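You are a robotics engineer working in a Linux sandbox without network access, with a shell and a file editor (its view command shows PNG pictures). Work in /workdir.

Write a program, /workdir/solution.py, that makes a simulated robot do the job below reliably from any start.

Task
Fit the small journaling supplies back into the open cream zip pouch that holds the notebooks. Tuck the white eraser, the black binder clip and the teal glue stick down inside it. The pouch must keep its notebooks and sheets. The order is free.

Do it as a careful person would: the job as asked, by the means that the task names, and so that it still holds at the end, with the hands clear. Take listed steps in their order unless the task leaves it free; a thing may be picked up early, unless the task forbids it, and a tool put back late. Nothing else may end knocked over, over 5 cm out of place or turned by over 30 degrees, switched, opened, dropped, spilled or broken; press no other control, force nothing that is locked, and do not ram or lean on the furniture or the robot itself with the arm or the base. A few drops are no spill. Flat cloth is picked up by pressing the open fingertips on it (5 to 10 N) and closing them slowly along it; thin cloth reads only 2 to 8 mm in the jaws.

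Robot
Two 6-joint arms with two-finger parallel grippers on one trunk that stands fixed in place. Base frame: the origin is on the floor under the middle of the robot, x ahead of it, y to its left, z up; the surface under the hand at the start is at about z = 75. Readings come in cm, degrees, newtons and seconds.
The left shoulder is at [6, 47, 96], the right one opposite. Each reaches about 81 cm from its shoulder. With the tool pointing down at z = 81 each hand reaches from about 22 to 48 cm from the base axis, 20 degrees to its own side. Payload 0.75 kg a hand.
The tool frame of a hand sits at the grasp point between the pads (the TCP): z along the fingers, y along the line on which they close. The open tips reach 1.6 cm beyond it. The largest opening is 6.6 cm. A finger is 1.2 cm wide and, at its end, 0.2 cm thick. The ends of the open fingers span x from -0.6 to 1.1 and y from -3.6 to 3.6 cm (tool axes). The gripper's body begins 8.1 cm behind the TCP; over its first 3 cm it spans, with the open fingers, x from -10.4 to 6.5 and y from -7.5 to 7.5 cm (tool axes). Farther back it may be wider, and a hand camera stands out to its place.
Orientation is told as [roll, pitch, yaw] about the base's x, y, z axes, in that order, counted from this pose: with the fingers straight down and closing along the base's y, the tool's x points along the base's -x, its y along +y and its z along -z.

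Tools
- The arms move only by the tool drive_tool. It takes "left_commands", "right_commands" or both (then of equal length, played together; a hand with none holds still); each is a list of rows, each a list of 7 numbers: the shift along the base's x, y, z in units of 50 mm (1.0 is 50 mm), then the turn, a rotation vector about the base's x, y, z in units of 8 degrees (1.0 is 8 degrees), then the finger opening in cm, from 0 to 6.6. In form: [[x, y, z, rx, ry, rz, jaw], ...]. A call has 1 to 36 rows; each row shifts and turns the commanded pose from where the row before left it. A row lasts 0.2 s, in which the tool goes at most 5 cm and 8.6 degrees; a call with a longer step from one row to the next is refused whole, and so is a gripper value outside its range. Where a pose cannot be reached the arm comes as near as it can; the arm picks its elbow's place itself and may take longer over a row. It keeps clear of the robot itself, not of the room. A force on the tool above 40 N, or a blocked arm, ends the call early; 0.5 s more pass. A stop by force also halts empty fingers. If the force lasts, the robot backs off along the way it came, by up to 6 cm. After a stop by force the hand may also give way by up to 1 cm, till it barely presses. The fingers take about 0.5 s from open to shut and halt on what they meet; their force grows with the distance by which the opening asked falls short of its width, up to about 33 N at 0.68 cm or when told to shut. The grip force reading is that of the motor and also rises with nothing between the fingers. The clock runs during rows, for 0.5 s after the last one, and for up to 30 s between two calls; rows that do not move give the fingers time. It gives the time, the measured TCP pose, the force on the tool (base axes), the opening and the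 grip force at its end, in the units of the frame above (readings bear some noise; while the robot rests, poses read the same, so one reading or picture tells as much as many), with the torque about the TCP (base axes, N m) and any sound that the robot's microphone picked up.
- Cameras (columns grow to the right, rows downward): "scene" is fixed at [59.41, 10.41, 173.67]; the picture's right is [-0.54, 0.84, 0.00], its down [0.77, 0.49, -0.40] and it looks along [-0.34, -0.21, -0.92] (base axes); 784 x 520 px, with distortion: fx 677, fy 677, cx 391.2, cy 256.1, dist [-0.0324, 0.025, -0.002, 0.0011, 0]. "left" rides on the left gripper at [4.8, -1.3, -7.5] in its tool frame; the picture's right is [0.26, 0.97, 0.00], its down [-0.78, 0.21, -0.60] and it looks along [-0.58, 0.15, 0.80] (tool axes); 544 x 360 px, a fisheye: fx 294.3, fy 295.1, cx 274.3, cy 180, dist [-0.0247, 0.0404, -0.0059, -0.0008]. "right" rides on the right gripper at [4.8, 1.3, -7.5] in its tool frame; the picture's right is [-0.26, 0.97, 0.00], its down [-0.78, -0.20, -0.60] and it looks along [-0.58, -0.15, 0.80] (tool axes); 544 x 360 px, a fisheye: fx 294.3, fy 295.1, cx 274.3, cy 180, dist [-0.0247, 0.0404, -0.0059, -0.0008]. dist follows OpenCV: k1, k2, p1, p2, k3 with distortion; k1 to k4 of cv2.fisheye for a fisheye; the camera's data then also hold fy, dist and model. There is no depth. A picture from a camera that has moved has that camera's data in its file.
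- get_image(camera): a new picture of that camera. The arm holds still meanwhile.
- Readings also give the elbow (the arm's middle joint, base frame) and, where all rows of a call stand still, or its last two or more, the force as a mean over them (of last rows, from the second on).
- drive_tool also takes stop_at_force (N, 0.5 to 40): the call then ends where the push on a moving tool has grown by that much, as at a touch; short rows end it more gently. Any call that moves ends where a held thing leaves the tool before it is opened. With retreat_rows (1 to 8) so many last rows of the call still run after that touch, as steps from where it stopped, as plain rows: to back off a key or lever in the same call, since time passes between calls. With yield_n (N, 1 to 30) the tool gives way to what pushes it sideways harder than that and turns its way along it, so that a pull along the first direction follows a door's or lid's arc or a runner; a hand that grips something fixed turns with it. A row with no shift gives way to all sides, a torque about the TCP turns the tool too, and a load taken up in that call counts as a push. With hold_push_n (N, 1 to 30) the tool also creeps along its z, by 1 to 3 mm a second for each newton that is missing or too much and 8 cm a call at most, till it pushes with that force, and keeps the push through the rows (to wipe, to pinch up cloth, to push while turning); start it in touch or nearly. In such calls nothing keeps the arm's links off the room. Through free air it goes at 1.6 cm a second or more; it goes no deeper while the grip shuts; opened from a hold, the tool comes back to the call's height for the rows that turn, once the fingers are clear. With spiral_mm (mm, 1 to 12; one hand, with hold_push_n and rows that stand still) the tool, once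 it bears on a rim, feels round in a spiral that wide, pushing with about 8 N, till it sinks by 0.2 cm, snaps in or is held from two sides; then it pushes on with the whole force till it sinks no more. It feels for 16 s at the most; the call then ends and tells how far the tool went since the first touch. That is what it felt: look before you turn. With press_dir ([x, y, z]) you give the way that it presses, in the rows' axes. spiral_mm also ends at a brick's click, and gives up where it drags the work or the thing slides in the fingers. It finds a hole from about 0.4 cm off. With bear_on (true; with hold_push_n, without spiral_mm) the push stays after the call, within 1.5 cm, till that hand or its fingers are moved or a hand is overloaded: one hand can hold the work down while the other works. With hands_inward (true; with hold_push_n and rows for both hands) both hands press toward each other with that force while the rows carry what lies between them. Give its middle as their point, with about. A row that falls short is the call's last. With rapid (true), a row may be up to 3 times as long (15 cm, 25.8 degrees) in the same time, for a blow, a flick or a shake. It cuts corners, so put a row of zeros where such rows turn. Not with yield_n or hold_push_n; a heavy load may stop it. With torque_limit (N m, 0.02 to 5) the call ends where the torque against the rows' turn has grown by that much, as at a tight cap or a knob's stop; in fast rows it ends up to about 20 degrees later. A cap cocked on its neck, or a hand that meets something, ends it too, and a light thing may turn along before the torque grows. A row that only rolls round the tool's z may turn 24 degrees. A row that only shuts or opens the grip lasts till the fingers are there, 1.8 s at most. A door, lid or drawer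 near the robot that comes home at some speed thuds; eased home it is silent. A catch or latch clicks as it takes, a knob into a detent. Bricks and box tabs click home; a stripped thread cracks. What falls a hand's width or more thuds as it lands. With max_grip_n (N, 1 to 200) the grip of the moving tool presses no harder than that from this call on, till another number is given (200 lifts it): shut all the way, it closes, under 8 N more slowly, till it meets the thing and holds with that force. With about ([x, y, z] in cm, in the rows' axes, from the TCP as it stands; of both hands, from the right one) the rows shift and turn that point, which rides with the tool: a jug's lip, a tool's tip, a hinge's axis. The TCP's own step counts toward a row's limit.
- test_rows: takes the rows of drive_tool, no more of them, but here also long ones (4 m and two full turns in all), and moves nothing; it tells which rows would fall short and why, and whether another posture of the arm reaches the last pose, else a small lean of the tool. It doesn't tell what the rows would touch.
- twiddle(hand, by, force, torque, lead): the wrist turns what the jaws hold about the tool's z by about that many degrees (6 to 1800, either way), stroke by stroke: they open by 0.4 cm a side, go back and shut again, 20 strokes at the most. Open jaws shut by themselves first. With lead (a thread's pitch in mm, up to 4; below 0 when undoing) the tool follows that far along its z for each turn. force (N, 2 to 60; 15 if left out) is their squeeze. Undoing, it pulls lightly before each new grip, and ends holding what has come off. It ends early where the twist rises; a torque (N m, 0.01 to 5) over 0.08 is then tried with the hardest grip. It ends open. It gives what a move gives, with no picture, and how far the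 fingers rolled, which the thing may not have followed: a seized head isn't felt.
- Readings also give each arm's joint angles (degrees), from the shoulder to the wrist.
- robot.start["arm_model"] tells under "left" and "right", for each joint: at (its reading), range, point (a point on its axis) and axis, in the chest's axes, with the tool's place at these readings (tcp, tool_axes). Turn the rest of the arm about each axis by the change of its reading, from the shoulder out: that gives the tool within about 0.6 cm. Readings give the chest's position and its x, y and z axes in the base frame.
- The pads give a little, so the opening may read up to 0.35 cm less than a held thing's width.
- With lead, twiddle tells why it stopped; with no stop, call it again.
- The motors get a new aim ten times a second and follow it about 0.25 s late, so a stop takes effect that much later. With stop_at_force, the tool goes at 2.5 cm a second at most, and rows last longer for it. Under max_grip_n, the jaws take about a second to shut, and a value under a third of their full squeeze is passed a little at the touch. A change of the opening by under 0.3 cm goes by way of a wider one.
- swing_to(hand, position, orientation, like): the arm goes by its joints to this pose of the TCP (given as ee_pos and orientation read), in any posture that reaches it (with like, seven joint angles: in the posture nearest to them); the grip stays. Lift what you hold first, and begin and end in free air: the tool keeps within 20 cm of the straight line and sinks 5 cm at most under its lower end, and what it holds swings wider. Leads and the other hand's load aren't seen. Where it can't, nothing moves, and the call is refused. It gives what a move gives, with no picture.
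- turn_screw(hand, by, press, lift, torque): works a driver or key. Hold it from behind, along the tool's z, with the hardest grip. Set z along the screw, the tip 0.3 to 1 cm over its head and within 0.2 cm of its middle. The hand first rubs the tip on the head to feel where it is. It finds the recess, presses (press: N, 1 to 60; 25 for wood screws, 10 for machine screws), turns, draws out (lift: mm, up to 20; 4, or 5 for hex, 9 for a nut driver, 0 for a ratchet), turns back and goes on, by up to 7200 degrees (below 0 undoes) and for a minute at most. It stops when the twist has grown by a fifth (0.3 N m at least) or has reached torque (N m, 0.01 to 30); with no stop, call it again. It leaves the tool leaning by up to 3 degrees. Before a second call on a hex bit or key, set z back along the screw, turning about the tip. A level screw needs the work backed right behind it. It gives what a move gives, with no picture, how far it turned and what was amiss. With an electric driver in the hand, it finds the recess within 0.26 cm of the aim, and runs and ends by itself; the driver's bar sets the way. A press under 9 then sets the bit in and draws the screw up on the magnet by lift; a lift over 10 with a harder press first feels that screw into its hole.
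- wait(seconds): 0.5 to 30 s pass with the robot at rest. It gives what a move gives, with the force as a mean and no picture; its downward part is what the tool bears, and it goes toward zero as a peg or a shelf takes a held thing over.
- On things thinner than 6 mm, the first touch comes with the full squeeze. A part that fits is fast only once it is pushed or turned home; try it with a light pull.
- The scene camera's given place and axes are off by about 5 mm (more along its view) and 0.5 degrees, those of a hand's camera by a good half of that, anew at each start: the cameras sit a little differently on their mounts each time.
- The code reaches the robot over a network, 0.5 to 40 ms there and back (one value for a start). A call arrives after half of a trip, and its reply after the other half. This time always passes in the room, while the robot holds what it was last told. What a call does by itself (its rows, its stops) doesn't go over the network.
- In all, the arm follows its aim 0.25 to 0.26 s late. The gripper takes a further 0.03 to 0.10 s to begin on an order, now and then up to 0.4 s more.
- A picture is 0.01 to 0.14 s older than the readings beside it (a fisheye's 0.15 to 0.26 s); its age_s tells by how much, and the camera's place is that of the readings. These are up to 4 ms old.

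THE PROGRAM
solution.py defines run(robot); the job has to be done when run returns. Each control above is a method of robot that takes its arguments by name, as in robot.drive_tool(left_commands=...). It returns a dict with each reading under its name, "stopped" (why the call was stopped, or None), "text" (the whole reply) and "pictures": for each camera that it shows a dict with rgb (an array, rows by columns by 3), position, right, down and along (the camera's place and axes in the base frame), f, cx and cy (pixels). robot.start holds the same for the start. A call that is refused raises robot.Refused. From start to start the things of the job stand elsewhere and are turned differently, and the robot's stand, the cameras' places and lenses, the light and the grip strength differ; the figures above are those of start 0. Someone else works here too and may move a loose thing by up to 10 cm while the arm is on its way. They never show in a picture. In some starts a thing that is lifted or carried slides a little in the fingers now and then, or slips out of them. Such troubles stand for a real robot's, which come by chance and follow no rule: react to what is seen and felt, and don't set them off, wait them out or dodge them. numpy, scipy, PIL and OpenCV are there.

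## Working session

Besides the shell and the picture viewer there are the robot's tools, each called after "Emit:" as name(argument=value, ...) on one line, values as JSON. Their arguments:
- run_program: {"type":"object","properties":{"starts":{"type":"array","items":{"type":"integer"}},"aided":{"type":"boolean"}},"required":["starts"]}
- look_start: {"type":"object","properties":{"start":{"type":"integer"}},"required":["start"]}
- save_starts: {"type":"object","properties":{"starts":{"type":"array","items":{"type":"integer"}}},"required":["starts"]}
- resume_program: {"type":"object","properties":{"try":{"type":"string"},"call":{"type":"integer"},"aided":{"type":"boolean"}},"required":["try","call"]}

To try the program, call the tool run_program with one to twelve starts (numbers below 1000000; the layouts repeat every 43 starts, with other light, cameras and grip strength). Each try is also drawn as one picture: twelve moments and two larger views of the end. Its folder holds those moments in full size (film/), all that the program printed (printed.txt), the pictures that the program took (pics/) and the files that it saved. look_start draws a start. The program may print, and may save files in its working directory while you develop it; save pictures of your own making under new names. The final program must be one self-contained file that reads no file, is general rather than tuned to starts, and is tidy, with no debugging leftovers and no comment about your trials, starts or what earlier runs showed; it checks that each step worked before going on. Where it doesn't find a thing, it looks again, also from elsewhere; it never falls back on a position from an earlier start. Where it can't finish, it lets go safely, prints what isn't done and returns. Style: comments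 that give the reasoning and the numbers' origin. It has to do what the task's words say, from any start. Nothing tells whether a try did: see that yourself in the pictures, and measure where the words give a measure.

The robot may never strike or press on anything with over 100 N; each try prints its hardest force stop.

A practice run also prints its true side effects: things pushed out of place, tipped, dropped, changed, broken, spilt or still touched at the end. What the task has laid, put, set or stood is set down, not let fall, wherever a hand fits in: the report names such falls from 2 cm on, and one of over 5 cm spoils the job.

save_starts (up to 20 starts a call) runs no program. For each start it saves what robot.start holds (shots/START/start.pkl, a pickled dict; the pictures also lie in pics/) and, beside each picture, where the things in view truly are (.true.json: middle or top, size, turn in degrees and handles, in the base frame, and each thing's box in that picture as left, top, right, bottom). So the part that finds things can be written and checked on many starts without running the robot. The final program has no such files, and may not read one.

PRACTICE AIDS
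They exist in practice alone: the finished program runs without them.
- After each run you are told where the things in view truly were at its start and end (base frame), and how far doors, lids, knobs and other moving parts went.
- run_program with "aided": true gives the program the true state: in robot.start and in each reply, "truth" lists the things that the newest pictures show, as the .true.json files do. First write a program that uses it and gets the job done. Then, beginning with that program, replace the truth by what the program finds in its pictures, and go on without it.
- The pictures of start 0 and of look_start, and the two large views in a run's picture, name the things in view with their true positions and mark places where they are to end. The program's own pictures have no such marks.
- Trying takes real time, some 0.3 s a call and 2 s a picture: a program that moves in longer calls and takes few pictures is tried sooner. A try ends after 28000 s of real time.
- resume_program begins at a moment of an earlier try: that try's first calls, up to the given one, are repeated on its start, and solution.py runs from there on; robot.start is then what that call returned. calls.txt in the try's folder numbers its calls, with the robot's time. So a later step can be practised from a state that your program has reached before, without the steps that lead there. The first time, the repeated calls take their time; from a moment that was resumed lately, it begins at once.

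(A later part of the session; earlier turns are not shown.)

```bash
cd /workdir && cat parts/17_things.py parts/20_arm.py
```

```text
# ---------------------------------------------------------------- the things

def barrel(*rings):
    return [(x, radius * np.cos(angle), radius * np.sin(angle)) for x, radius in rings for angle in np.arange(20) * np.pi / 10]


# A supply's frame sits in the middle of its bounding box. x runs along it, from the end that the
# jaws take to the foot that goes into the pouch first; y runs across the jaws.
GLUE_SHAPE = Shape([Solid(barrel((-4.85, 0.5), (-4.7, 1.0), (-4.35, 1.24), (-1.3, 1.24)), TEAL),
                    Solid(barrel((-1.3, 1.17), (4.85, 1.17)), GREY)])
ERASER_SHAPE = Shape([Solid(grid_points([-3.1, 3.1], [-1.08, 1.08], [-0.6, 0.57]), GREY)])
CLIP_PROFILE = [(-2.65, 0.81), (-1.15, 0.81), (-0.65, 0), (-1.15, -0.81), (-2.65, -0.81)]
CLIP_WIRE = np.array([(-0.65, 1.1, 0), (-0.15, 0.55, 0), (2.1, 0.6, -0.1), (2.58, 0.28, -0.15)])
CLIP_SHAPE = Shape([Solid([(x, y, z) for x, z in CLIP_PROFILE for y in (-1.6, 1.6)], GREY)],
                   polyline([*CLIP_WIRE, *(CLIP_WIRE * [1, -1, 1])[::-1]], PLAIN, 0.6))


class Supply:
    """size: along x, y, z. rests: the ways it can stand or lie, the usual one first.
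    quality: the least that its outline gets in a clear view."""

    def __init__(self, name, shape, size, rests, quality):
        self.name, self.shape, self.size, self.quality = name, shape, np.array(size), quality
        self.rests = [Pose(UP * (TABLE + self.extent(turn(spin), UP) / 2), turn(spin)) for spin in rests]
        self.corners = grid_points(*np.outer(self.size, [-0.5, 0.5]))

    def extent(self, axes, direction):
        return np.abs(direction @ axes) @ self.size

    def certain(self, seen):
        return seen.in_view > 0.85 and seen.quality > self.quality and seen.relief > 0.3

    def likely(self, seen):
        return seen.quality > 0.75 * self.quality and seen.relief > 0.12


GLUE = Supply("glue stick", GLUE_SHAPE, (9.7, 2.45, 2.45), [LEFT * 90, UP * 0], 0.4)
ERASER = Supply("eraser", ERASER_SHAPE, (6.2, 2.2, 1.2), [UP * 0, AHEAD * 90], 0.48)
CLIP = Supply("binder clip", CLIP_SHAPE, (5.3, 3.2, 1.65), [UP * 0], 0.28)

# The pouch's frame sits in the middle of its mouth; x runs toward the zip's slider. The rim is
# a pale band 0.55 cm wide round the lens-shaped mouth; the yellow notebook marks the middle.
RIM, BOOKS = 88.1, 85.85    # heights of the rim and of the tallest notebook
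RIM_X = [-10.6, -9, -7, -5, -2.5, 0, 2.5, 4.5, 6, 7.3, 8.7]
RIM_LEFT = np.transpose([RIM_X, [0.46, 0.98, 1.95, 2.52, 2.81, 2.95, 3.18, 3.24, 2.81, 1.74, 0.34], np.zeros(11)])
RIM_RIGHT = np.transpose([RIM_X, [0.3, -0.26, -1.72, -2.65, -3.3, -3.58, -3.35, -2.74, -1.88, -0.84, 0.15], np.zeros(11)])


def band(line):
    """Both borders of the rim along one side, the inner one without the ends where the sides meet."""
    across = np.cross(np.gradient(line, axis=0), UP)
    across *= 0.28 / np.linalg.norm(across, axis=1, keepdims=True)
    return polyline(line + across, PALE, 0.8) + polyline((line - across)[-2:0:-1], PALE)


POUCH_SHAPE = Shape(lines=band(RIM_RIGHT) + band(RIM_LEFT[::-1]) + polyline(
    [(x, y, BOOKS - RIM) for x, y in ((7, 0.72), (-7.2, 0.72), (-7.2, -0.55), (7, -0.55))], YELLOW, 0.7))
POUCH_REST = Pose.upright(UP * RIM, 0)


def pouch_blocks(pouch):
    """The body, and the narrow beak by which the rim overhangs it at the end without the slider."""
    return [Block(pouch, [-9, -3.7, TABLE - RIM], [11.5, 3.7, 0.2]), Block(pouch, [-11.4, -1.6, -8], [-9, 1.6, 0.2])]

# ---------------------------------------------------------------- the arms

OPEN = 6.6
CLEAR_HEIGHT = 90.5    # the pouch's rim at 88.1, plus the 2 cm by which a hand may truly be lower than read
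# The hand's body in tool axes is a cross: the finger rail, a big bracket toward -x, the camera
# toward +x, and the wrist behind them. Extents from the robot's data sheet and the scene picture.
HAND_BODY = np.vstack([
    grid_points([-3.5, 0, 3], np.linspace(-7.5, 7.5, 9), [-8.1, -11]),
    grid_points([-10.4, -8, -6], [-2.6, 0, 2.6], [-8.6, -12]),
    grid_points([4, 6.4], [-2.4, 0, 2.4], [-7.2, -9]),
    grid_points([-3.5, 0, 3.5], [-3.5, 0, 3.5], [-15, -20])])


def finger_points(gap):
    """Outline of the two fingers, which thicken from 0.2 cm at the tip to 4 cm at the rail."""
    return np.array([(x, side * y, 1.6 - 9.7 * t) for t in np.linspace(0, 1, 8) for side in (-1, 1)
                     for y in (gap / 2, gap / 2 + 0.2 + 4 * t) for x in (-0.6 - t, 1.1 + t)])


def finger_solids(gap):
    """What hides the camera's view: each finger's wedge, and the round cover at its root."""
    wedge = [(x, y, z) for z, xs, ys in ((1.7, (-0.2, 1.0), (0, 0.3)), (-4.5, (-1.3, 1.9), (0, 3.2))) for x in xs for y in ys]
    cover = [(0.4 + 2.1 * np.cos(a), y, -5.2 + 2.1 * np.sin(a)) for a in np.arange(12) * np.pi / 6 for y in (0.3, 4.2)]
    return [(np.array(part) + [0, gap / 2, 0]) * [1, side, 1] for part in (wedge, cover) for side in (-1, 1)]


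class Arm:
    """One arm: closed-form kinematics, and moves that make up for its soft, sticking joints."""

    JOINTS = [0, 1, 3, 4, 5, 6]    # of the seven readings, the third is no real joint
    # Folded over the robot's own plate: out of the scene camera's view and of the other arm's way.
    PARKED = np.array([100.0, -32, 118, 0, 94, 0])

    def __init__(self, robot, name):
        self.robot, self.name = robot, name
        self.side = 1 if name == "left" else -1
        model = robot.start["arm_model"][name]
        _, shoulder, _, elbow, _, wrist, _ = np.array(model["point"])
        self.shoulder = shoulder + robot.start["chest position"]
        self.upper, self.fore = np.linalg.norm(elbow - shoulder), np.linalg.norm(wrist - elbow)
        self.hand = np.linalg.norm(model["tcp"] - wrist)
        outward = level(-self.side * model["at"][0])
        self.crank = bearing([(elbow - shoulder)[2], (elbow - shoulder) @ outward]) - model["at"][1]
        self.limits = np.array(model["range"])[self.JOINTS].T
        self.jaw = OPEN
        self.read(robot.start)
        self.commanded, self.lead = self.pose, np.zeros(6)
        self.mount = self.pose.inverse() @ Picture(robot.start["pictures"][name]).camera
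        self.load = None

    def look(self):
        fingers = [self.pose.place(part) for part in finger_solids(self.gap)]
        return Picture(self.robot.get_image(camera=self.name)["pictures"][self.name], fingers)

    def lowest(self, pose):
        """Height of the lowest point of the hand, and of what it holds, at this pose."""
        return pose.place(np.vstack([HAND_BODY, finger_points(self.jaw), *([self.load.corners] if self.load else [])]))[:, 2].min()

    def raised(self, pose):
        return pose.shifted(UP * max(0, CLEAR_HEIGHT - self.lowest(pose)))

    def forward(self, q):
        base = turn(-UP * self.side * q[0])
        fore = base @ turn(LEFT * (q[1] + q[2]))
        axes = fore @ turn(-UP * self.side * q[3]) @ turn(LEFT * q[4]) @ turn(-UP * self.side * q[5])
        upper = base @ turn(LEFT * (q[1] + self.crank))
        return Pose(self.shoulder + self.upper * upper[:, 2] + self.fore * fore[:, 2] + self.hand * axes[:, 2], axes)

    def inverse(self, pose):
        """Joint angles with the elbow up and the wrist bent forward; an arm too short stretches."""
        wrist = pose.origin - self.hand * pose.axes[:, 2] - self.shoulder
        cosine = (wrist @ wrist - self.upper ** 2 - self.fore ** 2) / (2 * self.upper * self.fore)
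        bend = np.arccos(np.clip(cosine, -1, 1))
        upper = (bearing([wrist[2], np.hypot(*wrist[:2])])
                 - bearing([self.upper + self.fore * np.cos(bend), self.fore * np.sin(bend)]))
        fore = upper + np.degrees(bend)
        rest = (turn(UP * bearing(wrist)) @ turn(LEFT * fore)).T @ pose.axes
        return np.array([-self.side * bearing(wrist), upper - self.crank, fore - upper + self.crank,
                         -self.side * bearing(rest[:, 2]), np.degrees(np.arccos(np.clip(rest[2, 2], -1, 1))),
                         -self.side * bearing([-rest[2, 0], rest[2, 1]])])

    def ease(self, pose):
        """Degrees left before a joint limit, a straight elbow or a straight wrist; below 0 out of reach."""
        q = self.inverse(pose)
        return min((q - self.limits[0]).min() - 3, (self.limits[1] - q).min() - 3, q[2] - self.crank - 12, q[4] - 10)

    def read(self, reply):
        self.reply = reply
        axes = Rotation.from_euler("xyz", reply[self.name + "_orientation"], degrees=True).as_matrix()
        self.pose = Pose(reply[self.name + "_ee_pos"], axes @ FINGERS_DOWN)
        self.q = self.inverse(self.pose)
        self.gap = reply[self.name + "_finger_gap"]

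    def play(self, pose):
        """How far each joint trails its command while it moves: friction, more with a long lever."""
        lever = (np.hypot(*(pose.origin - self.shoulder)[:2]) - 50) / 20
        return np.array([0.19, 1.15 + 0.3 * lever, 0.58 + 0.1 * lever, 0.2, 0.28, 0.24])

    def rows_to(self, pose):
        """Rows of drive_tool (5 cm, 8 degrees a unit) that take the command on to this pose."""
        shift, spin = pose.origin - self.commanded.origin, turn_between(self.commanded.axes, pose.axes)
        count = int(max(1, np.ceil(np.linalg.norm(shift) / 4.9), np.ceil(np.linalg.norm(spin) / 8.4)))
        self.commanded = pose
        return [[*map(float, shift / 5 / count), *map(float, spin / 8 / count), float(self.jaw)]] * count

    def drive(self, rows, **options):
        for first in range(0, len(rows), 36):
            self.read(self.robot.drive_tool(**{self.name + "_commands": rows[first:first + 36]}, **options))
            if self.reply["stopped"]:    # a stop resets the command to where the tool is
                self.commanded, self.lead = self.pose, np.zeros(6)
                return False
        return True

    def follow(self, path, give=None):
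        """Go through these joint angles, each joint commanded ahead by its play. False if stopped.

        With give, it feels its way down: the force reading is mostly friction, but the soft arm
        falls behind by 1 cm for about 6.5 N. It stops, and eases off, once that lag has grown by give."""
        model = self.forward(self.q + self.lead)
        # What the command holds beyond the play is the sag under gravity: keep it.
        sag, twist = self.commanded.origin - model.origin, model.axes.T @ self.commanded.axes
        start, last, lead, run, rows, lags, arrived = self.q, self.q, self.lead, np.zeros(6), [], [], True
        for q in [*path, path[-1]]:
            step, last = q - last, q
            run = np.where(run * step >= 0, run + step, step)
            lead = np.where(np.abs(run) > 0.05, np.sign(run) * self.play(self.forward(q)), lead)
            ahead = self.forward(q + lead)
            rows += self.rows_to(Pose(ahead.origin + sag, ahead.axes @ twist))
            if give:
                if not self.drive(rows):
                    return False
                lags.append(self.pose.origin[2] - self.forward(q).origin[2])
                rows, arrived = [], lags[-1] < min(lags) + give
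                if not arrived:
                    rows = self.rows_to(self.commanded.shifted(UP * lags[-1]))
                    break
        if not self.drive(rows):
            return False
        play = self.play(self.pose)
        self.lead = np.where(np.abs(self.q - start) > 0.25, np.sign(lead) * play,
                             np.clip(lead + last - self.q, -play, play))
        return arrived

    def line(self, *goals, step=3.0, give=None):
        """Straight lines through the goals, step cm in each row of 0.2 s."""
        path, here = [], self.pose
        for goal in goals:
            shift, spin = goal.origin - here.origin, turn_between(here.axes, goal.axes)
            count = int(max(1, np.ceil(np.linalg.norm(shift) / step), np.ceil(np.linalg.norm(spin) / 7)))
            path += [self.inverse(Pose(here.origin + shift * k / count, turn(spin * k / count) @ here.axes))
                     for k in range(1, count + 1)]
            here = goal
        return self.follow(path, give)

    def miss(self, goal):
        return np.linalg.norm(self.pose.origin - goal.origin)

    def settle(self, goal, within=0.2, tries=3, step=3.0):
        """A line in free air, repeated till the reading agrees."""
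        for _ in range(tries):
            if not self.line(goal, step=step) or self.miss(goal) < within:
                break

    def joint_path(self, goal):
        """Even steps in joint space, each short enough for one row."""
        probe = [self.forward(q) for q in np.linspace(self.q, goal, 13)]
        rows = np.cumsum([0] + [max(np.linalg.norm(b.origin - a.origin) / 4.2,
                                    np.linalg.norm(turn_between(a.axes, b.axes)) / 7.6, 1e-3)
                                for a, b in zip(probe, probe[1:])])
        shares = np.interp(np.linspace(0, rows[-1], int(rows[-1]) + 2)[1:], rows, np.linspace(0, 1, 13))
        return [self.q + (goal - self.q) * share for share in shares]

    def rise(self):
        if self.lowest(self.pose) < CLEAR_HEIGHT - 1:
            self.line(self.raised(self.pose), step=2)

    def swing(self, goal):
        """Up, then through joint space to these angles, the way arched to keep the hand high."""
        self.rise()
        path = self.joint_path(goal)
        for index, q in enumerate(path[:-1]):
            pose = self.forward(q)
            # Raised by the shoulder joint alone, which cannot run into a limit of the wrist.
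            lack = max(0, CLEAR_HEIGHT - self.lowest(pose)) / np.hypot(*(pose.origin - self.shoulder)[:2])
            path[index] = q - np.array([0, np.degrees(lack), 0, 0, 0, 0])
        return self.follow(path)

    def park(self):
        if np.abs(self.q - self.PARKED).max() > 5:
            self.swing(self.PARKED)

    def set_jaws(self, opening):
        self.jaw = opening
        return self.drive(self.rows_to(self.commanded))
```

```bash
cd /workdir && cat parts/50_job.py
```

```text
# ---------------------------------------------------------------- grasps

class Trouble(Exception):
    """A step did not work; the job tidies up and tries again."""


def standing(pose):
    return abs(pose.axes[2, 0]) > 0.7


class Grasp:
    """A way to take a thing: the tool's pose, the opening, and how awkward it is."""

    def __init__(self, pose, opening, cost, back):
        self.pose, self.opening, self.cost = pose, opening, cost
        self.back = back    # from the grasp to where the approach begins


def grasps(supply, pose, for_pouch):
    """The grasps of a thing at this pose.

    The gaps in the pouch are slits, so each thing has to go in end first, hanging below the
    fingers. One that lies is taken at its near end with the hand tilted by about 40 degrees;
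    rolled over and tilted by 50, the hand then holds it upright and its camera looks down.
    Grasps that are not for the pouch only serve to move a thing to a better place."""
    length = supply.size[0]
    if standing(pose):
        for heading, (tilt, cost) in product(range(0, 360, 10), ((50, 0), (58, 3)) if for_pouch else ((50, 0), (20, 2), (0, 2))):
            # 1 cm below the top the pads lie on the cap's straight side, and stay above the rim later.
            tcp = pose.origin + (length / 2 - 1.0) * UP + 0.05 * level(heading)
            yield Grasp(Pose(tcp, hand_axes(heading, tilt, tilt > 45)), OPEN, cost, 6 * UP)
        return
    width = supply.extent(pose.axes, level(pose.heading + 90))
    if for_pouch:    # the clip only by its spine: the thin handles have to lead the way
        holds = [(0, 0.6 - length / 2)] + [(180, length / 2 - 0.6)] * (supply is not CLIP)
        tilts, leans = ((38, 0), (32, 3)), [0]
    else:
        holds = list(product((0, 180), [-1.8] if supply is CLIP else [0, -1.8, 1.8]))
        tilts, leans = ((15, 0), (0, 1), (30, 1), (-15, 3)), (0, -12, 12)
    for (flip, along), (tilt, cost), skew, lean, spare in product(holds, tilts, (0, -14, 14), leans, (3.8, 2.0)):
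        heading, opening = pose.heading + flip + skew, min(OPEN, width + spare)
        axes = turn(level(heading) * lean) @ hand_axes(heading, tilt)
        tcp = pose.place([along, 0, 0]) - axes @ [0.35, 0, 1.0]    # the middle of the pads' last 1.2 cm
        tips = grid_points([-0.2, 1.0], [-opening / 2, opening / 2], [1.6]) @ axes.T
        yield Grasp(Pose(at_height(tcp, TABLE + 0.1 - tips[:, 2].min()), axes), opening,
                    cost + abs(skew) / 2 + abs(lean) + 3 * (3.8 - spare) + abs(along) * (not for_pouch),
                    5 * UP - level(heading) * max(tilt, 0) / 12)    # so that the camera keeps the thing in view


class Load:
    """A thing in the jaws; its pose is in tool axes."""

    def __init__(self, supply, pose):
        self.supply, self.pose = supply, pose
        self.corners = pose.place(supply.corners)
        self.down = pose.axes[:, 0] * np.sign(pose.axes[:, 0] @ pose.origin)
        self.foot = pose.origin + self.down * supply.size[0] / 2
        self.tilt = bearing([self.down[2], -self.down[0]])    # of the hand, when the thing hangs upright


# ---------------------------------------------------------------- the job

POUCH_QUALITY = 0.3    # the least that its rim gets in a clear view
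# Where to look from above when the scene camera gives no lead: each look takes in 25 by 30 cm.
SURVEY = [np.array([x, y, TABLE + 1]) for x, y in product((30, 48), (0, -22, 22, -40, 40))]

# The way in, in the pouch's x and y. The notebooks fill its middle. The glue stick fits the gap
# between their near ends (x = -7.2) and the beak. The flat things fit between the sheets
# (y = -2.8) and the right wall, which gives way when the thing's foot pushes it from inside.
# Each has a point where the mouth is wide, points to try one after the other, and a final one.
ROUTES = {GLUE: ((-4.8, 0.2), [(-8.8, 0.2), (-9.2, 0.2), (-9.6, 0.2)], (-8.7, 0.2)),
          ERASER: ((0.8, -0.2), [(0.8, -3.4), (0.8, -3.8), (0.8, -4.2), (0.8, -4.6)], (0.8, -3.1)),
          CLIP: ((-3.2, 0), [(-3.2, -3.4), (-3.2, -3.8), (-3.2, -4.2), (-3.2, -4.6)], (-3.2, -3.1))}
SLIDE_HEIGHT = BOOKS + 0.8    # of the foot while it moves sideways: over the books, under the rim
RELEASE_HEIGHT = RIM - 0.1    # of the TCP: the fingertips are then 0.5 cm above the books


class Job:
    def __init__(self, robot):
        self.robot = robot
        self.arms = [Arm(robot, "left"), Arm(robot, "right")]
        self.pouch = None
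        self.left_out = list(ROUTES)
        self.on_table = {}    # supply: the pose at which it was last seen
        self.scene = None
        self.random = np.random.default_rng(0)

    # ------------------------------------------------------------ finding

    def look_at_scene(self):
        for arm in self.arms:
            if not arm.load:
                arm.park()
        self.scene = Picture(self.robot.get_image(camera="scene")["pictures"]["scene"])

    def look_down(self, spot):
        """A picture of this spot from as close as a hand can safely get.

        It looks aslant by some 25 degrees, since the lamp is mirrored in what lies right below,
        and each time from another side, in case something was in the way."""
        choices = []
        free = [arm for arm in self.arms if not arm.load]
        for arm, swivel, (tilt, camera_up) in product(free, range(-90, 91, 30), ((0, False), (50, True))):
            axes = hand_axes(bearing(spot - arm.shoulder) + swivel, tilt, camera_up)
            pose = Pose(UP * (CLEAR_HEIGHT - arm.lowest(Pose(np.zeros(3), axes))), axes)
            camera = pose @ arm.mount
            ray = camera.axes @ [0, -0.25, 1]    # the fingers hide the picture's lower half
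            ray *= (spot[2] - camera.origin[2]) / ray[2]
            pose = pose.shifted(spot - camera.origin - ray)
            if arm.ease(pose) > 0 and pose.origin[0] > 15:
                effort = np.abs(arm.inverse(pose) - arm.q).max() / 60 + abs(swivel) / 60 - min(arm.ease(pose), 15) / 5
                choices.append((effort + self.random.uniform(0, 2), arm, pose))
        if choices:
            _, arm, pose = min(choices, key=lambda choice: choice[0])
            arm.jaw = OPEN
            self.travel(arm, pose)
            return arm.look()

    def find_pouch(self):
        pictures = chain([self.scene], (self.look_down(at_height(spot + 10 * AHEAD, RIM)) for spot in SURVEY[5:]))
        for picture in filter(None, pictures):
            seen = search(picture, POUCH_SHAPE, POUCH_REST, 3)[0]
            if seen.quality > POUCH_QUALITY:
                self.pouch = Pose.upright(at_height(seen.pose.origin, RIM), seen.pose.heading)
                return
        if not self.pouch:
            raise Trouble("the pouch is not to be seen")

    def candidates(self, picture, supply):
        """Sightings of a supply, the best first, set level on the table. Not in or on the pouch."""
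        found = []
        for rank, rest in enumerate(supply.rests):
            for seen in search(picture, supply.shape, rest, 5 - 3 * rank):
                ray = seen.pose.origin - picture.camera.origin
                spot = picture.camera.origin + ray * (rest.origin[2] - picture.camera.origin[2]) / ray[2]
                seen.pose = Pose.upright(at_height(spot, 0), 0 if standing(rest) else seen.pose.heading) @ rest
                seen.quality -= 0.08 * rank * (supply is ERASER)    # flat or on edge, it looks much the same
                if (min(block.distance(spot) for block in [PLATFORM, *pouch_blocks(self.pouch)]) > 0.5
                        and min(np.linalg.norm(spot - arm.shoulder) for arm in self.arms) < 76):
                    found.append(seen)
        return sorted(filter(supply.likely, found), key=lambda seen: -seen.quality - seen.relief / 2)

    def glare(self):
        """Where the lamp's reflection blinds the scene camera."""
        ground = grid_points(np.arange(20, 60), np.arange(-35, 35), [TABLE]).reshape(40, 70, 3)
        brightness = cv2.blur(sample(self.scene.rgb, self.scene.pixels(ground)).min(-1), (7, 7))
        return ground.reshape(-1, 3)[brightness.argmax()]

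    def locate(self, supply):
        """Leads come from the scene camera; only a hand's close look is believed."""
        self.look_at_scene()
        self.find_pouch()
        from_scene = self.candidates(self.scene, supply)
        leads = ([seen.pose.origin for seen in from_scene[:1] if supply.certain(seen)]
                 + [pose.origin for other, pose in self.on_table.items() if other is supply]
                 + [self.glare()] + [seen.pose.origin for seen in from_scene[:3]] + SURVEY)
        visited = []
        while leads and len(visited) < 18:
            spot = leads.pop(0)
            if sum(np.linalg.norm((spot - other)[:2]) < 5 for other in visited) > 1:
                continue
            visited.append(spot)
            picture = self.look_down(spot)
            for seen in self.candidates(picture, supply)[:1] if picture else []:
                if supply.certain(seen) and np.linalg.norm((seen.pose.origin - spot)[:2]) < 10:
                    self.note_neighbours(picture, supply)
                    return seen.pose
                leads.insert(0, seen.pose.origin)
        raise Trouble("it is not to be seen")

    def note_neighbours(self, picture, supply):
        self.on_table = {other: seen.pose for other in self.left_out if other is not supply
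                         for seen in self.candidates(picture, other)[:1] if other.certain(seen)}

    # ------------------------------------------------------------ planning

    def clearance(self, points):
        things = [Block(pose, -supply.size / 2, supply.size / 2) for supply, pose in self.on_table.items()]
        return min(block.distance(points) for block in [PLATFORM, *pouch_blocks(self.pouch), *things])

    def comfort(self, arm, grasp):
        """How much room the joints and the hand have all along the approach; None if too little."""
        start = grasp.pose.shifted(grasp.back)
        ease = min(arm.ease(grasp.pose), arm.ease(start), arm.ease(arm.raised(start)) + 6)
        if ease < 3:
            return None
        outline = np.vstack([HAND_BODY, finger_points(grasp.opening)])
        room = self.clearance(np.vstack([grasp.pose.shifted(shift).place(outline) for shift in (0, grasp.back / 2, grasp.back, 4 * UP)]))
        return min(ease, 15) + 8 * min(room, 2.5) - grasp.cost if room > 0.6 else None

    def hanging_axes(self, arm, load):
        """Tool axes that hold the load upright over the pouch, or None where the arm cannot.

        The flat things have to face the wall. The round one may face any way, best aslant,
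        where the fingers leave most of the mouth in view."""
        entry, tries, _ = ROUTES[load.supply]
        best_heading, swivels = (55, range(-40, 45, 10)) if load.supply is GLUE else (88, (0, -8, 8, -16))
        choices = []
        for swivel, steeper in product(swivels, (0, 5)):
            axes = hand_axes(self.pouch.heading - arm.side * (best_heading + swivel), np.clip(load.tilt, 42, 60) + steeper, True)
            poses = [Pose(self.pouch.place([*spot, 0]) + UP * rise - axes @ load.foot, axes)
                     for spot, rise in ((entry, 2.5), (tries[0], -7))]
            ease = min(map(arm.ease, [*poses, self.lookout(load, axes)]))
            if ease > 1:
                choices.append((min(ease, 12) - abs(swivel) / (10 if load.supply is GLUE else 3) - steeper, axes))
        return max(choices, key=lambda choice: choice[0])[1] if choices else None

    def lookout(self, load, axes):
        """Short of the pouch by so much that its whole mouth shows above the fingers."""
        short = level(bearing(axes[:, 2])) * (10 if load.supply is GLUE else 8)
        return Pose(self.pouch.place([-1.5, 0, CLEAR_HEIGHT - RIM]) - short - axes @ load.foot, axes)

    def plans(self, supply, pose, for_pouch, plain=False):
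        """(comfort, arm, grasp), the best first."""
        found, reaches = [], {}
        for arm, grasp in product(self.arms, grasps(supply, pose, for_pouch)):
            if plain and grasp.cost > 3:
                continue
            load = Load(supply, grasp.pose.inverse() @ pose)
            key = arm, round(load.tilt / 3)
            if for_pouch and key not in reaches:
                reaches[key] = self.hanging_axes(arm, load) is not None
            if reaches.get(key, True) and (comfort := self.comfort(arm, grasp)) is not None:
                found.append((comfort, arm, grasp))
        return sorted(found, key=lambda plan: -plan[0])

    def free_spots(self, near):
        """Bare table in front of the robot, where the scene picture shows no sharp edge; nearest first."""
        disc = grid_points(np.arange(-4.5, 5, 0.3), np.arange(-4.5, 5, 0.3), [0]).reshape(32, 32, 3)
        sharpness = np.linalg.norm(self.scene.layer(1.5)[1][..., :2], axis=-1)
        spots = [at_height(near, TABLE), *grid_points(range(27, 44, 4), range(-24, 25, 6), [TABLE])]
        costs = [np.linalg.norm((spot - near)[:2]) / 4 + 150 * (sample(sharpness, self.scene.pixels(spot + disc)) > 0.6).mean()
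                 * (np.linalg.norm((spot - near)[:2]) > 3) for spot in spots]
        return [spots[index] for index in np.argsort(costs) if self.clearance(spots[index] + 0.5 * UP) > 6.5]

    def plan_move(self, supply, pose):
        """A grasp, and a pose to set the thing down at from which it can be taken for the pouch."""
        moves = self.plans(supply, pose, False)
        moves = [plan for arm in self.arms for flip in (True, False)
                 for plan in [plan for plan in moves if plan[1] is arm and (plan[2].pose.axes[:, 1] @ pose.axes[:, 1] > 0) == flip][:2]]
        best = None
        for rank, spot in enumerate(self.free_spots(pose.origin)):
            for spin in range(0, 360, 360 if standing(pose) else 30):
                target = Pose(at_height(spot, pose.origin[2]), turn(UP * spin) @ pose.axes)
                for comfort, arm, grasp in moves:
                    there = target @ pose.inverse() @ grasp.pose
                    after = self.comfort(arm, Grasp(there, grasp.opening, 0, 4 * UP))
                    if after is not None and (plans := self.plans(supply, target, True, plain=True)):
                        merit = comfort + after + 2 * plans[0][0] - rank / 2
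                        if not best or merit > best[0]:
                            best = merit, arm, grasp, there
            if best and rank > 8:
                break
        return best[1:] if best else None

    # ------------------------------------------------------------ handling

    def travel(self, arm, goal):
        for other in self.arms:
            if other is not arm:
                other.park()
        arrived = arm.swing(arm.inverse(arm.raised(goal))) and arm.line(goal, step=2)
        self.check_grip(arm)
        if not arrived:
            raise Trouble("the arm was stopped on its way")

    def check_grip(self, arm):
        if arm.load and arm.gap < 0.6:
            arm.load = None
            raise Trouble("it slipped out of the fingers")

    def take(self, supply, pose, arm, grasp):
        """Close in under the hand's camera, which errs just as the fingers do, and grip."""
        grip = pose.inverse() @ grasp.pose
        arm.jaw = grasp.opening
        self.travel(arm, grasp.pose.shifted(grasp.back))
        planned = pose.origin
        for share, doubt in ((0.4, 1.3), (0, 0.5), (0, 0.3)):
            seen = refit(arm.look(), supply.shape, pose, doubt, doubt, 1 + doubt, 1 + 4 * doubt, 5000)
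            if seen.quality < 0.75 * supply.quality or np.linalg.norm(seen.pose.origin - planned) > 4:
                raise Trouble("it is no longer where it was")
            pose = seen.pose
            goal = (pose @ grip).shifted(share * grasp.back)
            if arm.miss(goal) > 0.3 and not arm.line(goal, step=1.0 if share else 0.4):
                raise Trouble("the fingers met something")
        arm.set_jaws(0)
        held = arm.pose.inverse() @ pose
        # The jaws draw it to their middle and turn it square to the pads.
        square = np.argmax(np.abs(held.axes[1]))
        twist = np.cross(held.axes[:, square] * np.sign(held.axes[1, square]), LEFT) if supply is not GLUE else held.axes[1, 0] * np.cross(LEFT, held.axes[:, 0])
        held = Pose(held.origin * [1, 0, 1], turn(np.degrees(twist)) @ held.axes)
        width = supply.size[1 if supply is GLUE else square]
        if not width - 0.65 < arm.gap < width + 0.25:    # the pads give by up to 0.35 cm
            raise Trouble("the grip is not sound")
        arm.load = Load(supply, held)
        arm.line(arm.pose.shifted(3 * UP), step=1)
        self.check_grip(arm)

    def let_go(self, arm):
        """Open just enough to free the thing, and draw back along the fingers."""
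        arm.load = None
        arm.set_jaws(min(OPEN, arm.gap + 0.9))
        back = -arm.pose.axes[:, 2]
        arm.line(arm.pose.shifted(2 * back + UP), arm.pose.shifted(3 * back + 5 * UP), step=1)
        arm.jaw = OPEN

    def set_down(self, arm, goal):
        self.travel(arm, goal.shifted(2 * UP))
        arm.line(goal.shifted(-2 * UP), step=0.5, give=0.6)
        self.let_go(arm)

    def fetch(self, supply):
        """The arm that now holds the supply ready for the pouch, or None if it only moved it."""
        pose = self.locate(supply)
        direct = self.plans(supply, pose, True)
        move = None if direct and direct[0][0] > 12 else self.plan_move(supply, pose)
        if move:
            arm, grasp, there = move
            self.take(supply, pose, arm, grasp)
            self.set_down(arm, there)
            return None
        if not direct:
            raise Trouble("no hand can get at it")
        _, arm, grasp = direct[0]
        self.take(supply, pose, arm, grasp)
        return arm

    def check_load(self, arm, picture):
        """It may have slid or turned in the jaws: see where it is now."""
        self.check_grip(arm)
        load, axes = arm.load, arm.pose.axes.T
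        seen = fit(picture.unmasked(), load.supply.shape, arm.pose @ load.pose,
                   axes * [[0.4], [0.25], [0.4]], axes * [[1], [3], [1]])
        if seen.quality > 0.75 * load.supply.quality:
            arm.load = Load(load.supply, arm.pose.inverse() @ seen.pose)

    def sight_pouch(self, arm):
        """From the lookout: the pouch's pose in this arm's own reckoning, true near the load's foot."""
        for _ in range(3):
            axes = self.hanging_axes(arm, arm.load)
            if axes is None:
                raise Trouble("the pouch is out of this arm's reach")
            self.travel(arm, self.lookout(arm.load, axes))
            picture = arm.look()
            self.check_load(arm, picture)
            seen = refit(picture, POUCH_SHAPE, self.pouch, 1.2, 1.0, 2.5, 3, 6000)
            if seen.quality > POUCH_QUALITY and seen.in_view > 0.6:
                return axes, seen.pose
            self.look_at_scene()
            self.find_pouch()
        raise Trouble("the pouch does not show clearly")

    def tuck(self, arm):
        entry, tries, final = ROUTES[arm.load.supply]
        axes, seen = self.sight_pouch(arm)
        # The tilt of the seen pouch is the arm's error. Level it about the foot, whose place in it is known.
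        foot = arm.pose.place(arm.load.foot)
        pouch = Pose.upright(foot - turn(UP * seen.heading) @ seen.local(foot), seen.heading)

        def foot_at(spot, height):
            return Pose(pouch.place([*spot, height - RIM]) - axes @ arm.load.foot, axes)

        arm.line(foot_at(entry, CLEAR_HEIGHT), foot_at(entry, RIM + 0.6), step=1.5)
        self.check_load(arm, arm.look())
        # One picture tells the height only to 1.5 cm, so the foot feels for the top of the books.
        if arm.line(foot_at(entry, BOOKS - 2.5), step=0.35, give=0.65):
            raise Trouble("the notebooks are not to be felt")
        pouch = pouch.shifted(UP * (pouch.local(arm.pose.place(arm.load.foot))[2] + RIM - BOOKS))
        arm.settle(foot_at(entry, SLIDE_HEIGHT), step=0.6)
        for spot in tries:
            arm.settle(foot_at(spot, SLIDE_HEIGHT), within=0.3, tries=2, step=0.5)
            if arm.line(foot_at(spot, BOOKS - 2), step=0.45, give=0.75):
                break
            self.check_grip(arm)
            arm.settle(foot_at(spot, SLIDE_HEIGHT), within=0.3, tries=2, step=0.5)
        else:
            arm.line(foot_at(entry, SLIDE_HEIGHT), step=0.5)
            raise Trouble("it finds no gap")
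        arm.line(foot_at(final, RELEASE_HEIGHT + (axes @ arm.load.foot)[2]), step=0.6, give=1.2)
        self.let_go(arm)

    def recover(self):
        for arm in self.arms:
            if not arm.load and arm.jaw < OPEN:
                arm.set_jaws(min(OPEN, max(arm.jaw, arm.gap + 1.5)))
            arm.rise()

    def stow(self, supply):
        for _ in range(7):
            try:
                arm = next((arm for arm in self.arms if arm.load), None) or self.fetch(supply)
                if arm:
                    self.tuck(arm)
                    self.left_out.remove(supply)
                    return True
            except (Trouble, self.robot.Refused) as trouble:
                print(f"{supply.name}: {trouble}")
                self.recover()
        return False


def run(robot):
    job = Job(robot)
    # The glue stick goes first: once the others have pushed the notebooks about, its gap squeezes it out.
    left_out = [supply.name for supply in (GLUE, ERASER, CLIP) if not job.stow(supply)]
    job.look_at_scene()
    print("Not in the pouch: " + ", ".join(left_out) if left_out else "All three are in the pouch.")
```

```bash
cd /workdir && cat dev/tail.py dev/lib.py dev/show.py dev/t_plan.py dev/t_ident.py; ls runs shots | head -150
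```

```text
# ======== development logging (not part of the solution)
import builtins, pickle, time as _time
_LOG=open('log.txt','w'); _REC=[]; _S={'n':0,'truth':{},'pic':None,'job':None}
def log(*a): builtins.print(*a,file=_LOG,flush=True)
def print(*a): builtins.print(*a); log('!!',*a)
_NAMES={id(GLUE_SHAPE):'glue stick',id(ERASER_SHAPE):'eraser',id(CLIP_SHAPE):'binder clip',id(POUCH_SHAPE):'canvas zip pouch'}
def _pp(p): return (p.origin.copy(),p.axes.copy())
def _tpouch():
    t=_S['truth'].get('canvas zip pouch')
    if t: k=np.array(t['corners']); return Pose.upright(at_height(t['centre'],0),bearing(k[0]-k[1]+k[3]-k[2]))
def _where(n):
    t=_S['now'].get(n); P=_tpouch()
    return '' if not(t and P) else f"{n[:2]}{P.local(t['centre']).round(1)} t{t.get('tilt')} {t.get('foot_top_z')}"
class _Robot:
    def __init__(s,r): s.r=r; s.start=r.start; s.Refused=r.Refused; s.t=0
    def drive_tool(s,**k):
        _S['n']+=1; o=s.r.drive_tool(**k); s.t=o['time_s']
        h='left' if 'left_commands' in k else 'right'; a=[a for a in _S['job'].arms if a.name==h][0]
        _REC.append(dict(kind='drive',n=_S['n'],who=[__import__('sys')._getframe(i).f_code.co_name for i in (2,3,4,5)],rows=len(k[h+'_commands']),cmd=a.commanded.origin.copy(),pos=np.array(o[h+'_ee_pos']),force=np.array(o[h+'_contact_force']),gap=o[h+'_finger_gap'],stop=o['stopped']))
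        if o['stopped']: log('STOP',_S['n'],o['stopped'])
        return o
    def get_image(s,camera):
        _S['n']+=1; o=s.r.get_image(camera=camera); _S['pic']=f"{_S['n']:03d}_{camera}"
        _S['now']={t['name']:t for t in o.get('truth',[])}; _S['truth'].update(_S['now'])
        arm=[a for a in _S['job'].arms if a.name==camera]
        _REC.append(dict(kind='pic',pic=_S['pic'],truth=_S['now'],gap=arm[0].gap if arm else None,tool=_pp(arm[0].pose) if arm else None,load=(arm[0].load.supply.name,_pp(arm[0].load.pose)) if arm and arm[0].load else None,pouch=_pp(_S['job'].pouch) if _S['job'].pouch else None)); return o
_pinit=Picture.__init__
def _pi(s,*a): _pinit(s,*a); s.name=_S['pic']
Picture.__init__=_pi
_search,_fit=search,fit; _depth=[0]
def search(picture,shape,rest,count):
    _depth[0]+=1; r=_search(picture,shape,rest,count); _depth[0]-=1; n=_NAMES[id(shape)]; t=_S['now'].get(n)
    _REC.append(dict(kind='search',pic=picture.name,name=n,rest=_pp(rest),found=[(_pp(x.pose),x.quality,x.in_view) for x in r]))
    return r
def fit(picture,shape,guess,shifts,turns,effort=3000):
    r=_fit(picture,shape,guess,shifts,turns,effort)
    if not _depth[0]:
        n=_NAMES[id(shape)]; who=__import__('sys')._getframe(1).f_code.co_name; who=__import__('sys')._getframe(2).f_code.co_name if who=='refit' else who
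        _REC.append(dict(kind='fit',who=who,pic=picture.name,name=n,guess=_pp(guess),shifts=shifts,turns=turns,effort=effort,pose=_pp(r.pose),q=r.quality,v=r.in_view))
        log(f'  {picture.name} {who} {n[:2]} q{r.quality:.2f} r{r.relief:.2f} v{r.in_view:.2f} d{guess.local(r.pose.origin).round(1)} w{(turn_between(guess.axes,r.pose.axes)@guess.axes).round()}')
    return r
def _wrap(cls,name,before=None,after=None):
    f=getattr(cls,name)
    def g(s,*a,**k):
        if before: before(s,*a,**k)
        r=f(s,*a,**k)
        if after: after(r,s,*a,**k)
        return r
    setattr(cls,name,g)
def _cand(r,s,picture,supply):
    t=_S['now'].get(supply.name)
    log(f'  {picture.name} cand {supply.name[:2]}',' '.join(f"{x.quality:.2f}/{x.relief:.2f}@{x.pose.origin[:2].round().astype(int)}"+('*' if t and np.linalg.norm((x.pose.origin-t['centre'])[:2])<4 else '') for x in r[:3]), f"true {t['centre']} {t['yaw']}" if t and supply is _S.get('sup') else '')
_wrap(Job,'candidates',after=_cand)
_wrap(Job,'locate',before=lambda s,sup:(_S.update(sup=sup),log(f'== {sup.name} t={s.robot.t}')),after=lambda r,s,sup:log('  located',r.origin.round(1),round(r.heading)))
_wrap(Job,'take',before=lambda s,sup,p,a,g:log(f'take {a.name} hd{bearing(g.pose.axes[:,2]):.0f} tilt{np.degrees(np.arccos(-g.pose.axes[2,2])):.0f} open{g.opening:.1f} cost{g.cost:.1f} comfort{s.comfort(a,g):.0f} q{a.inverse(g.pose).round()}'),
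      after=lambda r,s,sup,p,a,g:log(f'  taken gap {a.gap} foot{a.load.foot.round(1)} tilt{a.load.tilt:.0f}'))
_wrap(Job,'set_down',before=lambda s,a,g:log('set_down',g.origin.round()))
_wrap(Job,'plan_move',before=lambda *a:_S.update(c=_time.process_time()),after=lambda r,*a:log('  plan_move',bool(r),round(_time.process_time()-_S['c'],1),'s'))
def _sp(r,s,a):
    seen=r[1]; foot=a.pose.place(a.load.foot); _S['P']=Pose.upright(foot-turn(UP*seen.heading)@seen.local(foot),seen.heading); log(f'tuck {a.name} q{a.q.round()} tilt{a.load.tilt:.0f} foot{a.load.foot.round(1)}'); _S['in']=a; _state(a,False)
def _state(a,look=True):
    if not a.load or not _S['truth'] and not _S.get('P'): return
    if look and _S['truth']: a.look()
    L=a.load; P=_S['P']; T=a.pose@L.pose
    log(f"   believed centre{(P.local(T.origin)+RIM*UP).round(1)} foot{(P.local(a.pose.place(L.foot))+RIM*UP).round(1)} | {_where(L.supply.name)} "+(' '.join(f"{m[:2]}{_tpouch().local(_S['now'][m]['centre'])[1]:.1f}" for m in ('kraft card','grey notebook','yellow notebook') if m in _S['now']) if _tpouch() else ''))
_wrap(Job,'sight_pouch',after=_sp)
_wrap(Arm,'settle',after=lambda r,a,*x,**k:_S.get('in') is a and _state(a))
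_wrap(Arm,'line',after=lambda r,a,*x,**k:k.get('give') and (log('   sink',r),_S.get('in') is a and _state(a)))
def _done(r,s,a):
    _S['in']=None
    if _S['truth']: a.look(); log('  END',' | '.join(filter(None,map(_where,('glue stick','eraser','binder clip')))),_S['truth']['canvas zip pouch']['centre'])
_wrap(Job,'tuck',after=_done)
_wrap(Job,'recover',before=lambda s:_S.update({'in':None}))
_wrap(Job,'__init__',after=lambda r,s,robot:_S.update(job=s))
_run=run
def run(robot):
    _S['now']={}
    try: _run(_Robot(robot))
    finally: pickle.dump(_REC,open('rec.pkl','wb')); log('cpu',round(_time.process_time()))
import glob,json,pickle,sys,time
sys.path.insert(0,'/workdir/dev')
for _f in sorted(glob.glob('/workdir/parts/*.py')): exec(compile(open(_f).read(),_f,'exec'))
from mont import mont
from cam import truths
def shot(path):
    p=json.load(open(path+'.json')); p['rgb']=cv2.imread(path+'.png')[...,::-1].copy(); return p
def tool_of(sh,side):
    "tool pose from the camera's pose"
    r=np.array([.26*side,.97,0]); d=np.array([-.78,.205*side,-.6]); a=np.array([-.58,.15*side,.8])
    u,_,v=np.linalg.svd(np.array([r,d,a]).T); mount=Pose([4.83,-1.28*side,-7.54],u@v)
    u,_,v=np.linalg.svd(np.transpose([sh['right'],sh['down'],sh['along']])); return Pose(sh['position'],u@v)@mount.inverse()
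def pic(path,gap=None):
    sh=shot(path)
    if 'scene' in path or gap is None: return Picture(sh)
    T=tool_of(sh,1 if 'left' in path else -1); F=finger_points(gap)
    P=Picture(sh,[T.place(F[F[:,1]*s>0]) for s in (-1,1)]); P.tool=T; return P
def draw(P,shape,pose,size,out=300,also=(),centre=None,text=''):
    c=pose.origin if centre is None else centre
    a,b=P.pixels(c); k=P.pixels_per_cm(c)*size/out
    im=cv2.warpAffine(np.uint8(P.rgb[...,::-1]),np.array([[k,0,a-out/2*k],[0,k,b-out/2*k]]),(out,out),flags=cv2.INTER_CUBIC|cv2.WARP_INVERSE_MAP)
    for p,col in [*((q,(255,128,0)) for q in also),(pose,(0,255,0))]:
        pts=shape.outline(p.local(P.camera.origin),90 if size<16 else 160)[0]
        for u in (P.pixels(p.place(pts))-[a,b])/k+out/2: cv2.circle(im,tuple(np.int32(u*16)),14,col,-1,cv2.LINE_AA,4)
    cv2.putText(im,text,(3,out-5),0,.45,(0,255,255),1)
    return im
def true_pose(t):
    n=t['name']
    if n=='glue stick': return Pose(t['centre'],turn(LEFT*90))
    if n=='canvas zip pouch':
        k=np.array(t['corners']); return Pose.upright(at_height(t['centre'],75),bearing(k[0]-k[1]+k[3]-k[2]))
    return Pose.upright(t['centre'],t['yaw']+(90 if n=='binder clip' else 0))
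SH={'glue stick':GLUE_SHAPE,'eraser':ERASER_SHAPE,'binder clip':CLIP_SHAPE,'canvas zip pouch':POUCH_SHAPE}
SUP={s.name:s for s in (GLUE,ERASER,CLIP)}
class Run:
    def __init__(s,name):
        s.name=name; s.R=pickle.load(open(f'/workdir/runs/{name}/rec.pkl','rb'))
        fs=sorted((f[:-4] for f in glob.glob(f'/workdir/runs/{name}/pics/*.png') if not f.split('/')[-1].startswith('000')),key=lambda f:int(f.split('/')[-1].split('_')[0]))
        s.pics={r['pic']:dict(r,path=f) for r,f in zip([r for r in s.R if r['kind']=='pic'],fs)}
        s.fits=[r for r in s.R if r['kind']=='fit']
    def pic(s,n):
        r=s.pics[n]; sh=shot(r['path'])
        if r['tool'] is None: return Picture(sh)
        T=Pose(*r['tool']); P=Picture(sh,[T.place(p) for p in finger_solids(r['gap'])]); P.tool=T; return P
def show(ims,cols,scale=1.0): mont(ims,'/workdir/view/m.png',min(cols,len(ims)),scale)
def whole(run,k,fits=True):
    P=run.pic(k); im=np.uint8(P.rgb[...,::-1]).copy(); c,_=cv2.findContours(np.uint8(P.free==0),cv2.RETR_LIST,1); cv2.drawContours(im,c,-1,(0,120,0),1)
    for n,t in run.pics[k]['truth'].items():
        if n in SUP: cv2.circle(im,np.int32(P.pixels(np.array(t['centre']))),3,(0,0,255))
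    def dr(n,p,col):
        p=Pose(*p)
        for u in P.pixels(p.place(SH[n].outline(p.local(P.camera.origin),120 if 'pouch' in n else 50)[0])): cv2.circle(im,tuple(np.int32(u*16)),12,col,-1,cv2.LINE_AA,4)
    for r in run.R:
        if r.get('pic')==k and r['kind']=='fit': dr(r['name'],r['pose'],(0,255,0))
        if r.get('pic')==k and r['kind']=='search' and 'pouch' not in r['name']:
            for p,q,v in r['found'][:3]: dr(r['name'],p,(0,255,255))
    cv2.putText(im,run.name[4:]+' '+k,(3,15),0,.5,(0,255,255)); return im
# python dev/show.py RUN SIZE [who|pic-prefix ...] : overlays of recorded fits
exec(open('/workdir/dev/lib.py').read())
run=Run(sys.argv[1]); out=int(sys.argv[2]); sel=sys.argv[3:]
ims=[]
for r in run.fits:
    if any(s==r['who'] or r['pic'].startswith(s) for s in sel):
        P=run.pic(r['pic'])
        ims.append(draw(P,SH[r['name']],Pose(*r['pose']),28 if 'pouch' in r['name'] else 13,out=out,text=f"{r['pic']} {r['who']} {r['q']:.2f}"))
show(ims,1400//out)
from lib import *
from multiprocessing import Pool
cv2.setNumThreads(1)
class R:
    def __init__(s,k): s.start=pickle.load(open(f'/workdir/shots/{k}/start.pkl','rb'))
def job(k):
    J=Job(R(k)); T=truths(k); p=true_pose(T['canvas zip pouch']); J.pouch=Pose(at_height(p.origin,RIM),p.axes); J.scene=Picture(J.robot.start['pictures']['scene']); out=f'{k:2d}'
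    S=[GLUE,ERASER,CLIP]
    for i,s in enumerate(S):
        J.on_table={o:true_pose(T[o.name]) for o in S[i+1:]}; P=true_pose(T[s.name]); t=time.time()
        d=J.plans(s,P,True); out+=f' | {s.name[:2]} '+(f'{d[0][1].name[0]} {d[0][0]:3.0f} c{d[0][2].cost:.0f}' if d else '-       ')
        if not d or d[0][0]<=12:
            m=J.plan_move(s,P); out+=f' move {m[0].name[0]} {J.comfort(m[0],m[1]):.0f} c{m[1].cost:.0f} {np.linalg.norm(m[2].origin-m[1].pose.origin):.0f}cm {time.time()-t:.0f}s' if m else ' NONE'
    return out
if __name__=='__main__':
    with Pool(2) as p: print('\n'.join(p.map(job,range(43))))
# python dev/t_ident.py OUT kind runs... : search all supplies in the pictures of runs (or 'shots')
exec(open('/workdir/dev/lib.py').read())
from multiprocessing import Pool
cv2.setNumThreads(1)
def items(kind,names):
    for n in names:
        if n=='shots':
            for s in range(60):
                for c in (('scene',) if kind=='scene' else ('left','right')):
                    f=f'/workdir/shots/{s}/pics/000_{c}'; T=json.load(open(f+'.true.json')); yield ('shots',f,c),{t['name']:t for t in (T if isinstance(T,list) else T['things'])}
        else:
            r=Run(n); done=set()
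            tops={x['pic'] for x in r.R if x['kind']=='search'}
            for k,p in r.pics.items():
                if k in tops and (p['tool'] is None)==(kind=='scene'):
                    key=(tuple((p['tool'][0]/3).round()) if p['tool'] else 0,tuple(tuple(np.round(p['truth'][m]['centre'])) for m in SUP if m in p['truth']))
                    if key not in done: done.add(key); yield (n,k,''),p['truth']
def load(key):
    if key[0]!='shots': return Run(key[0]).pic(key[1])
    sh=shot(key[1])
    if key[2]=='scene': return Picture(sh)
    T=tool_of(sh,1 if key[2]=='left' else -1); return Picture(sh,[T.place(p) for p in finger_solids(6.6)])
def work(a):
    key,T=a; P=load(key); out=[]
    for n,sup in SUP.items():
        for rank,rest in enumerate(sup.rests):
            for x in search(P,sup.shape,rest,4-2*rank):
                t=T.get(n); d=np.linalg.norm((x.pose.origin-t['centre'])[:2]) if t else 99
                out.append(dict(key=key,name=n,rank=rank,pose=(x.pose.origin,x.pose.axes),q=x.quality,r=x.relief,v=x.in_view,d=d,t=t,range=np.linalg.norm(x.pose.origin-P.camera.origin)))
    return out
if __name__=='__main__':
    L=list(items(sys.argv[2],sys.argv[3:])); print(len(L))
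    with Pool(2) as p: R=sum(p.map(work,L),[])
    pickle.dump(R,open(sys.argv[1],'wb'))
runs:
004_start20
005_start35
006_start35
007_start35
008_start2
008_start45
009_start35
010_start0
011_start35
012_start22
012_start31
012_start42
012_start7
013_start12
013_start25
013_start3
013_start7
013_start9
014_start14
014_start25
014_start3
014_start7
014_start9
015_start14
015_start22
015_start28
015_start3
016_start14
016_start28
016_start3
016_start31
016_start35
017_start14
017_start28
017_start31
017_start42
017_start57
018_start35
018_start9
019_start0
019_start3
020_start0
020_start26
020_start5
020_start9

shots:
0
1
10
11
12
13
14
15
16
17
18
19
2
20
21
22
23
24
25
26
27
28
29
3
30
31
32
33
34
35
36
37
38
39
4
40
41
42
43
44
45
46
47
48
49
5
50
51
52
53
54
55
56
57
58
59
6
7
8
9
```

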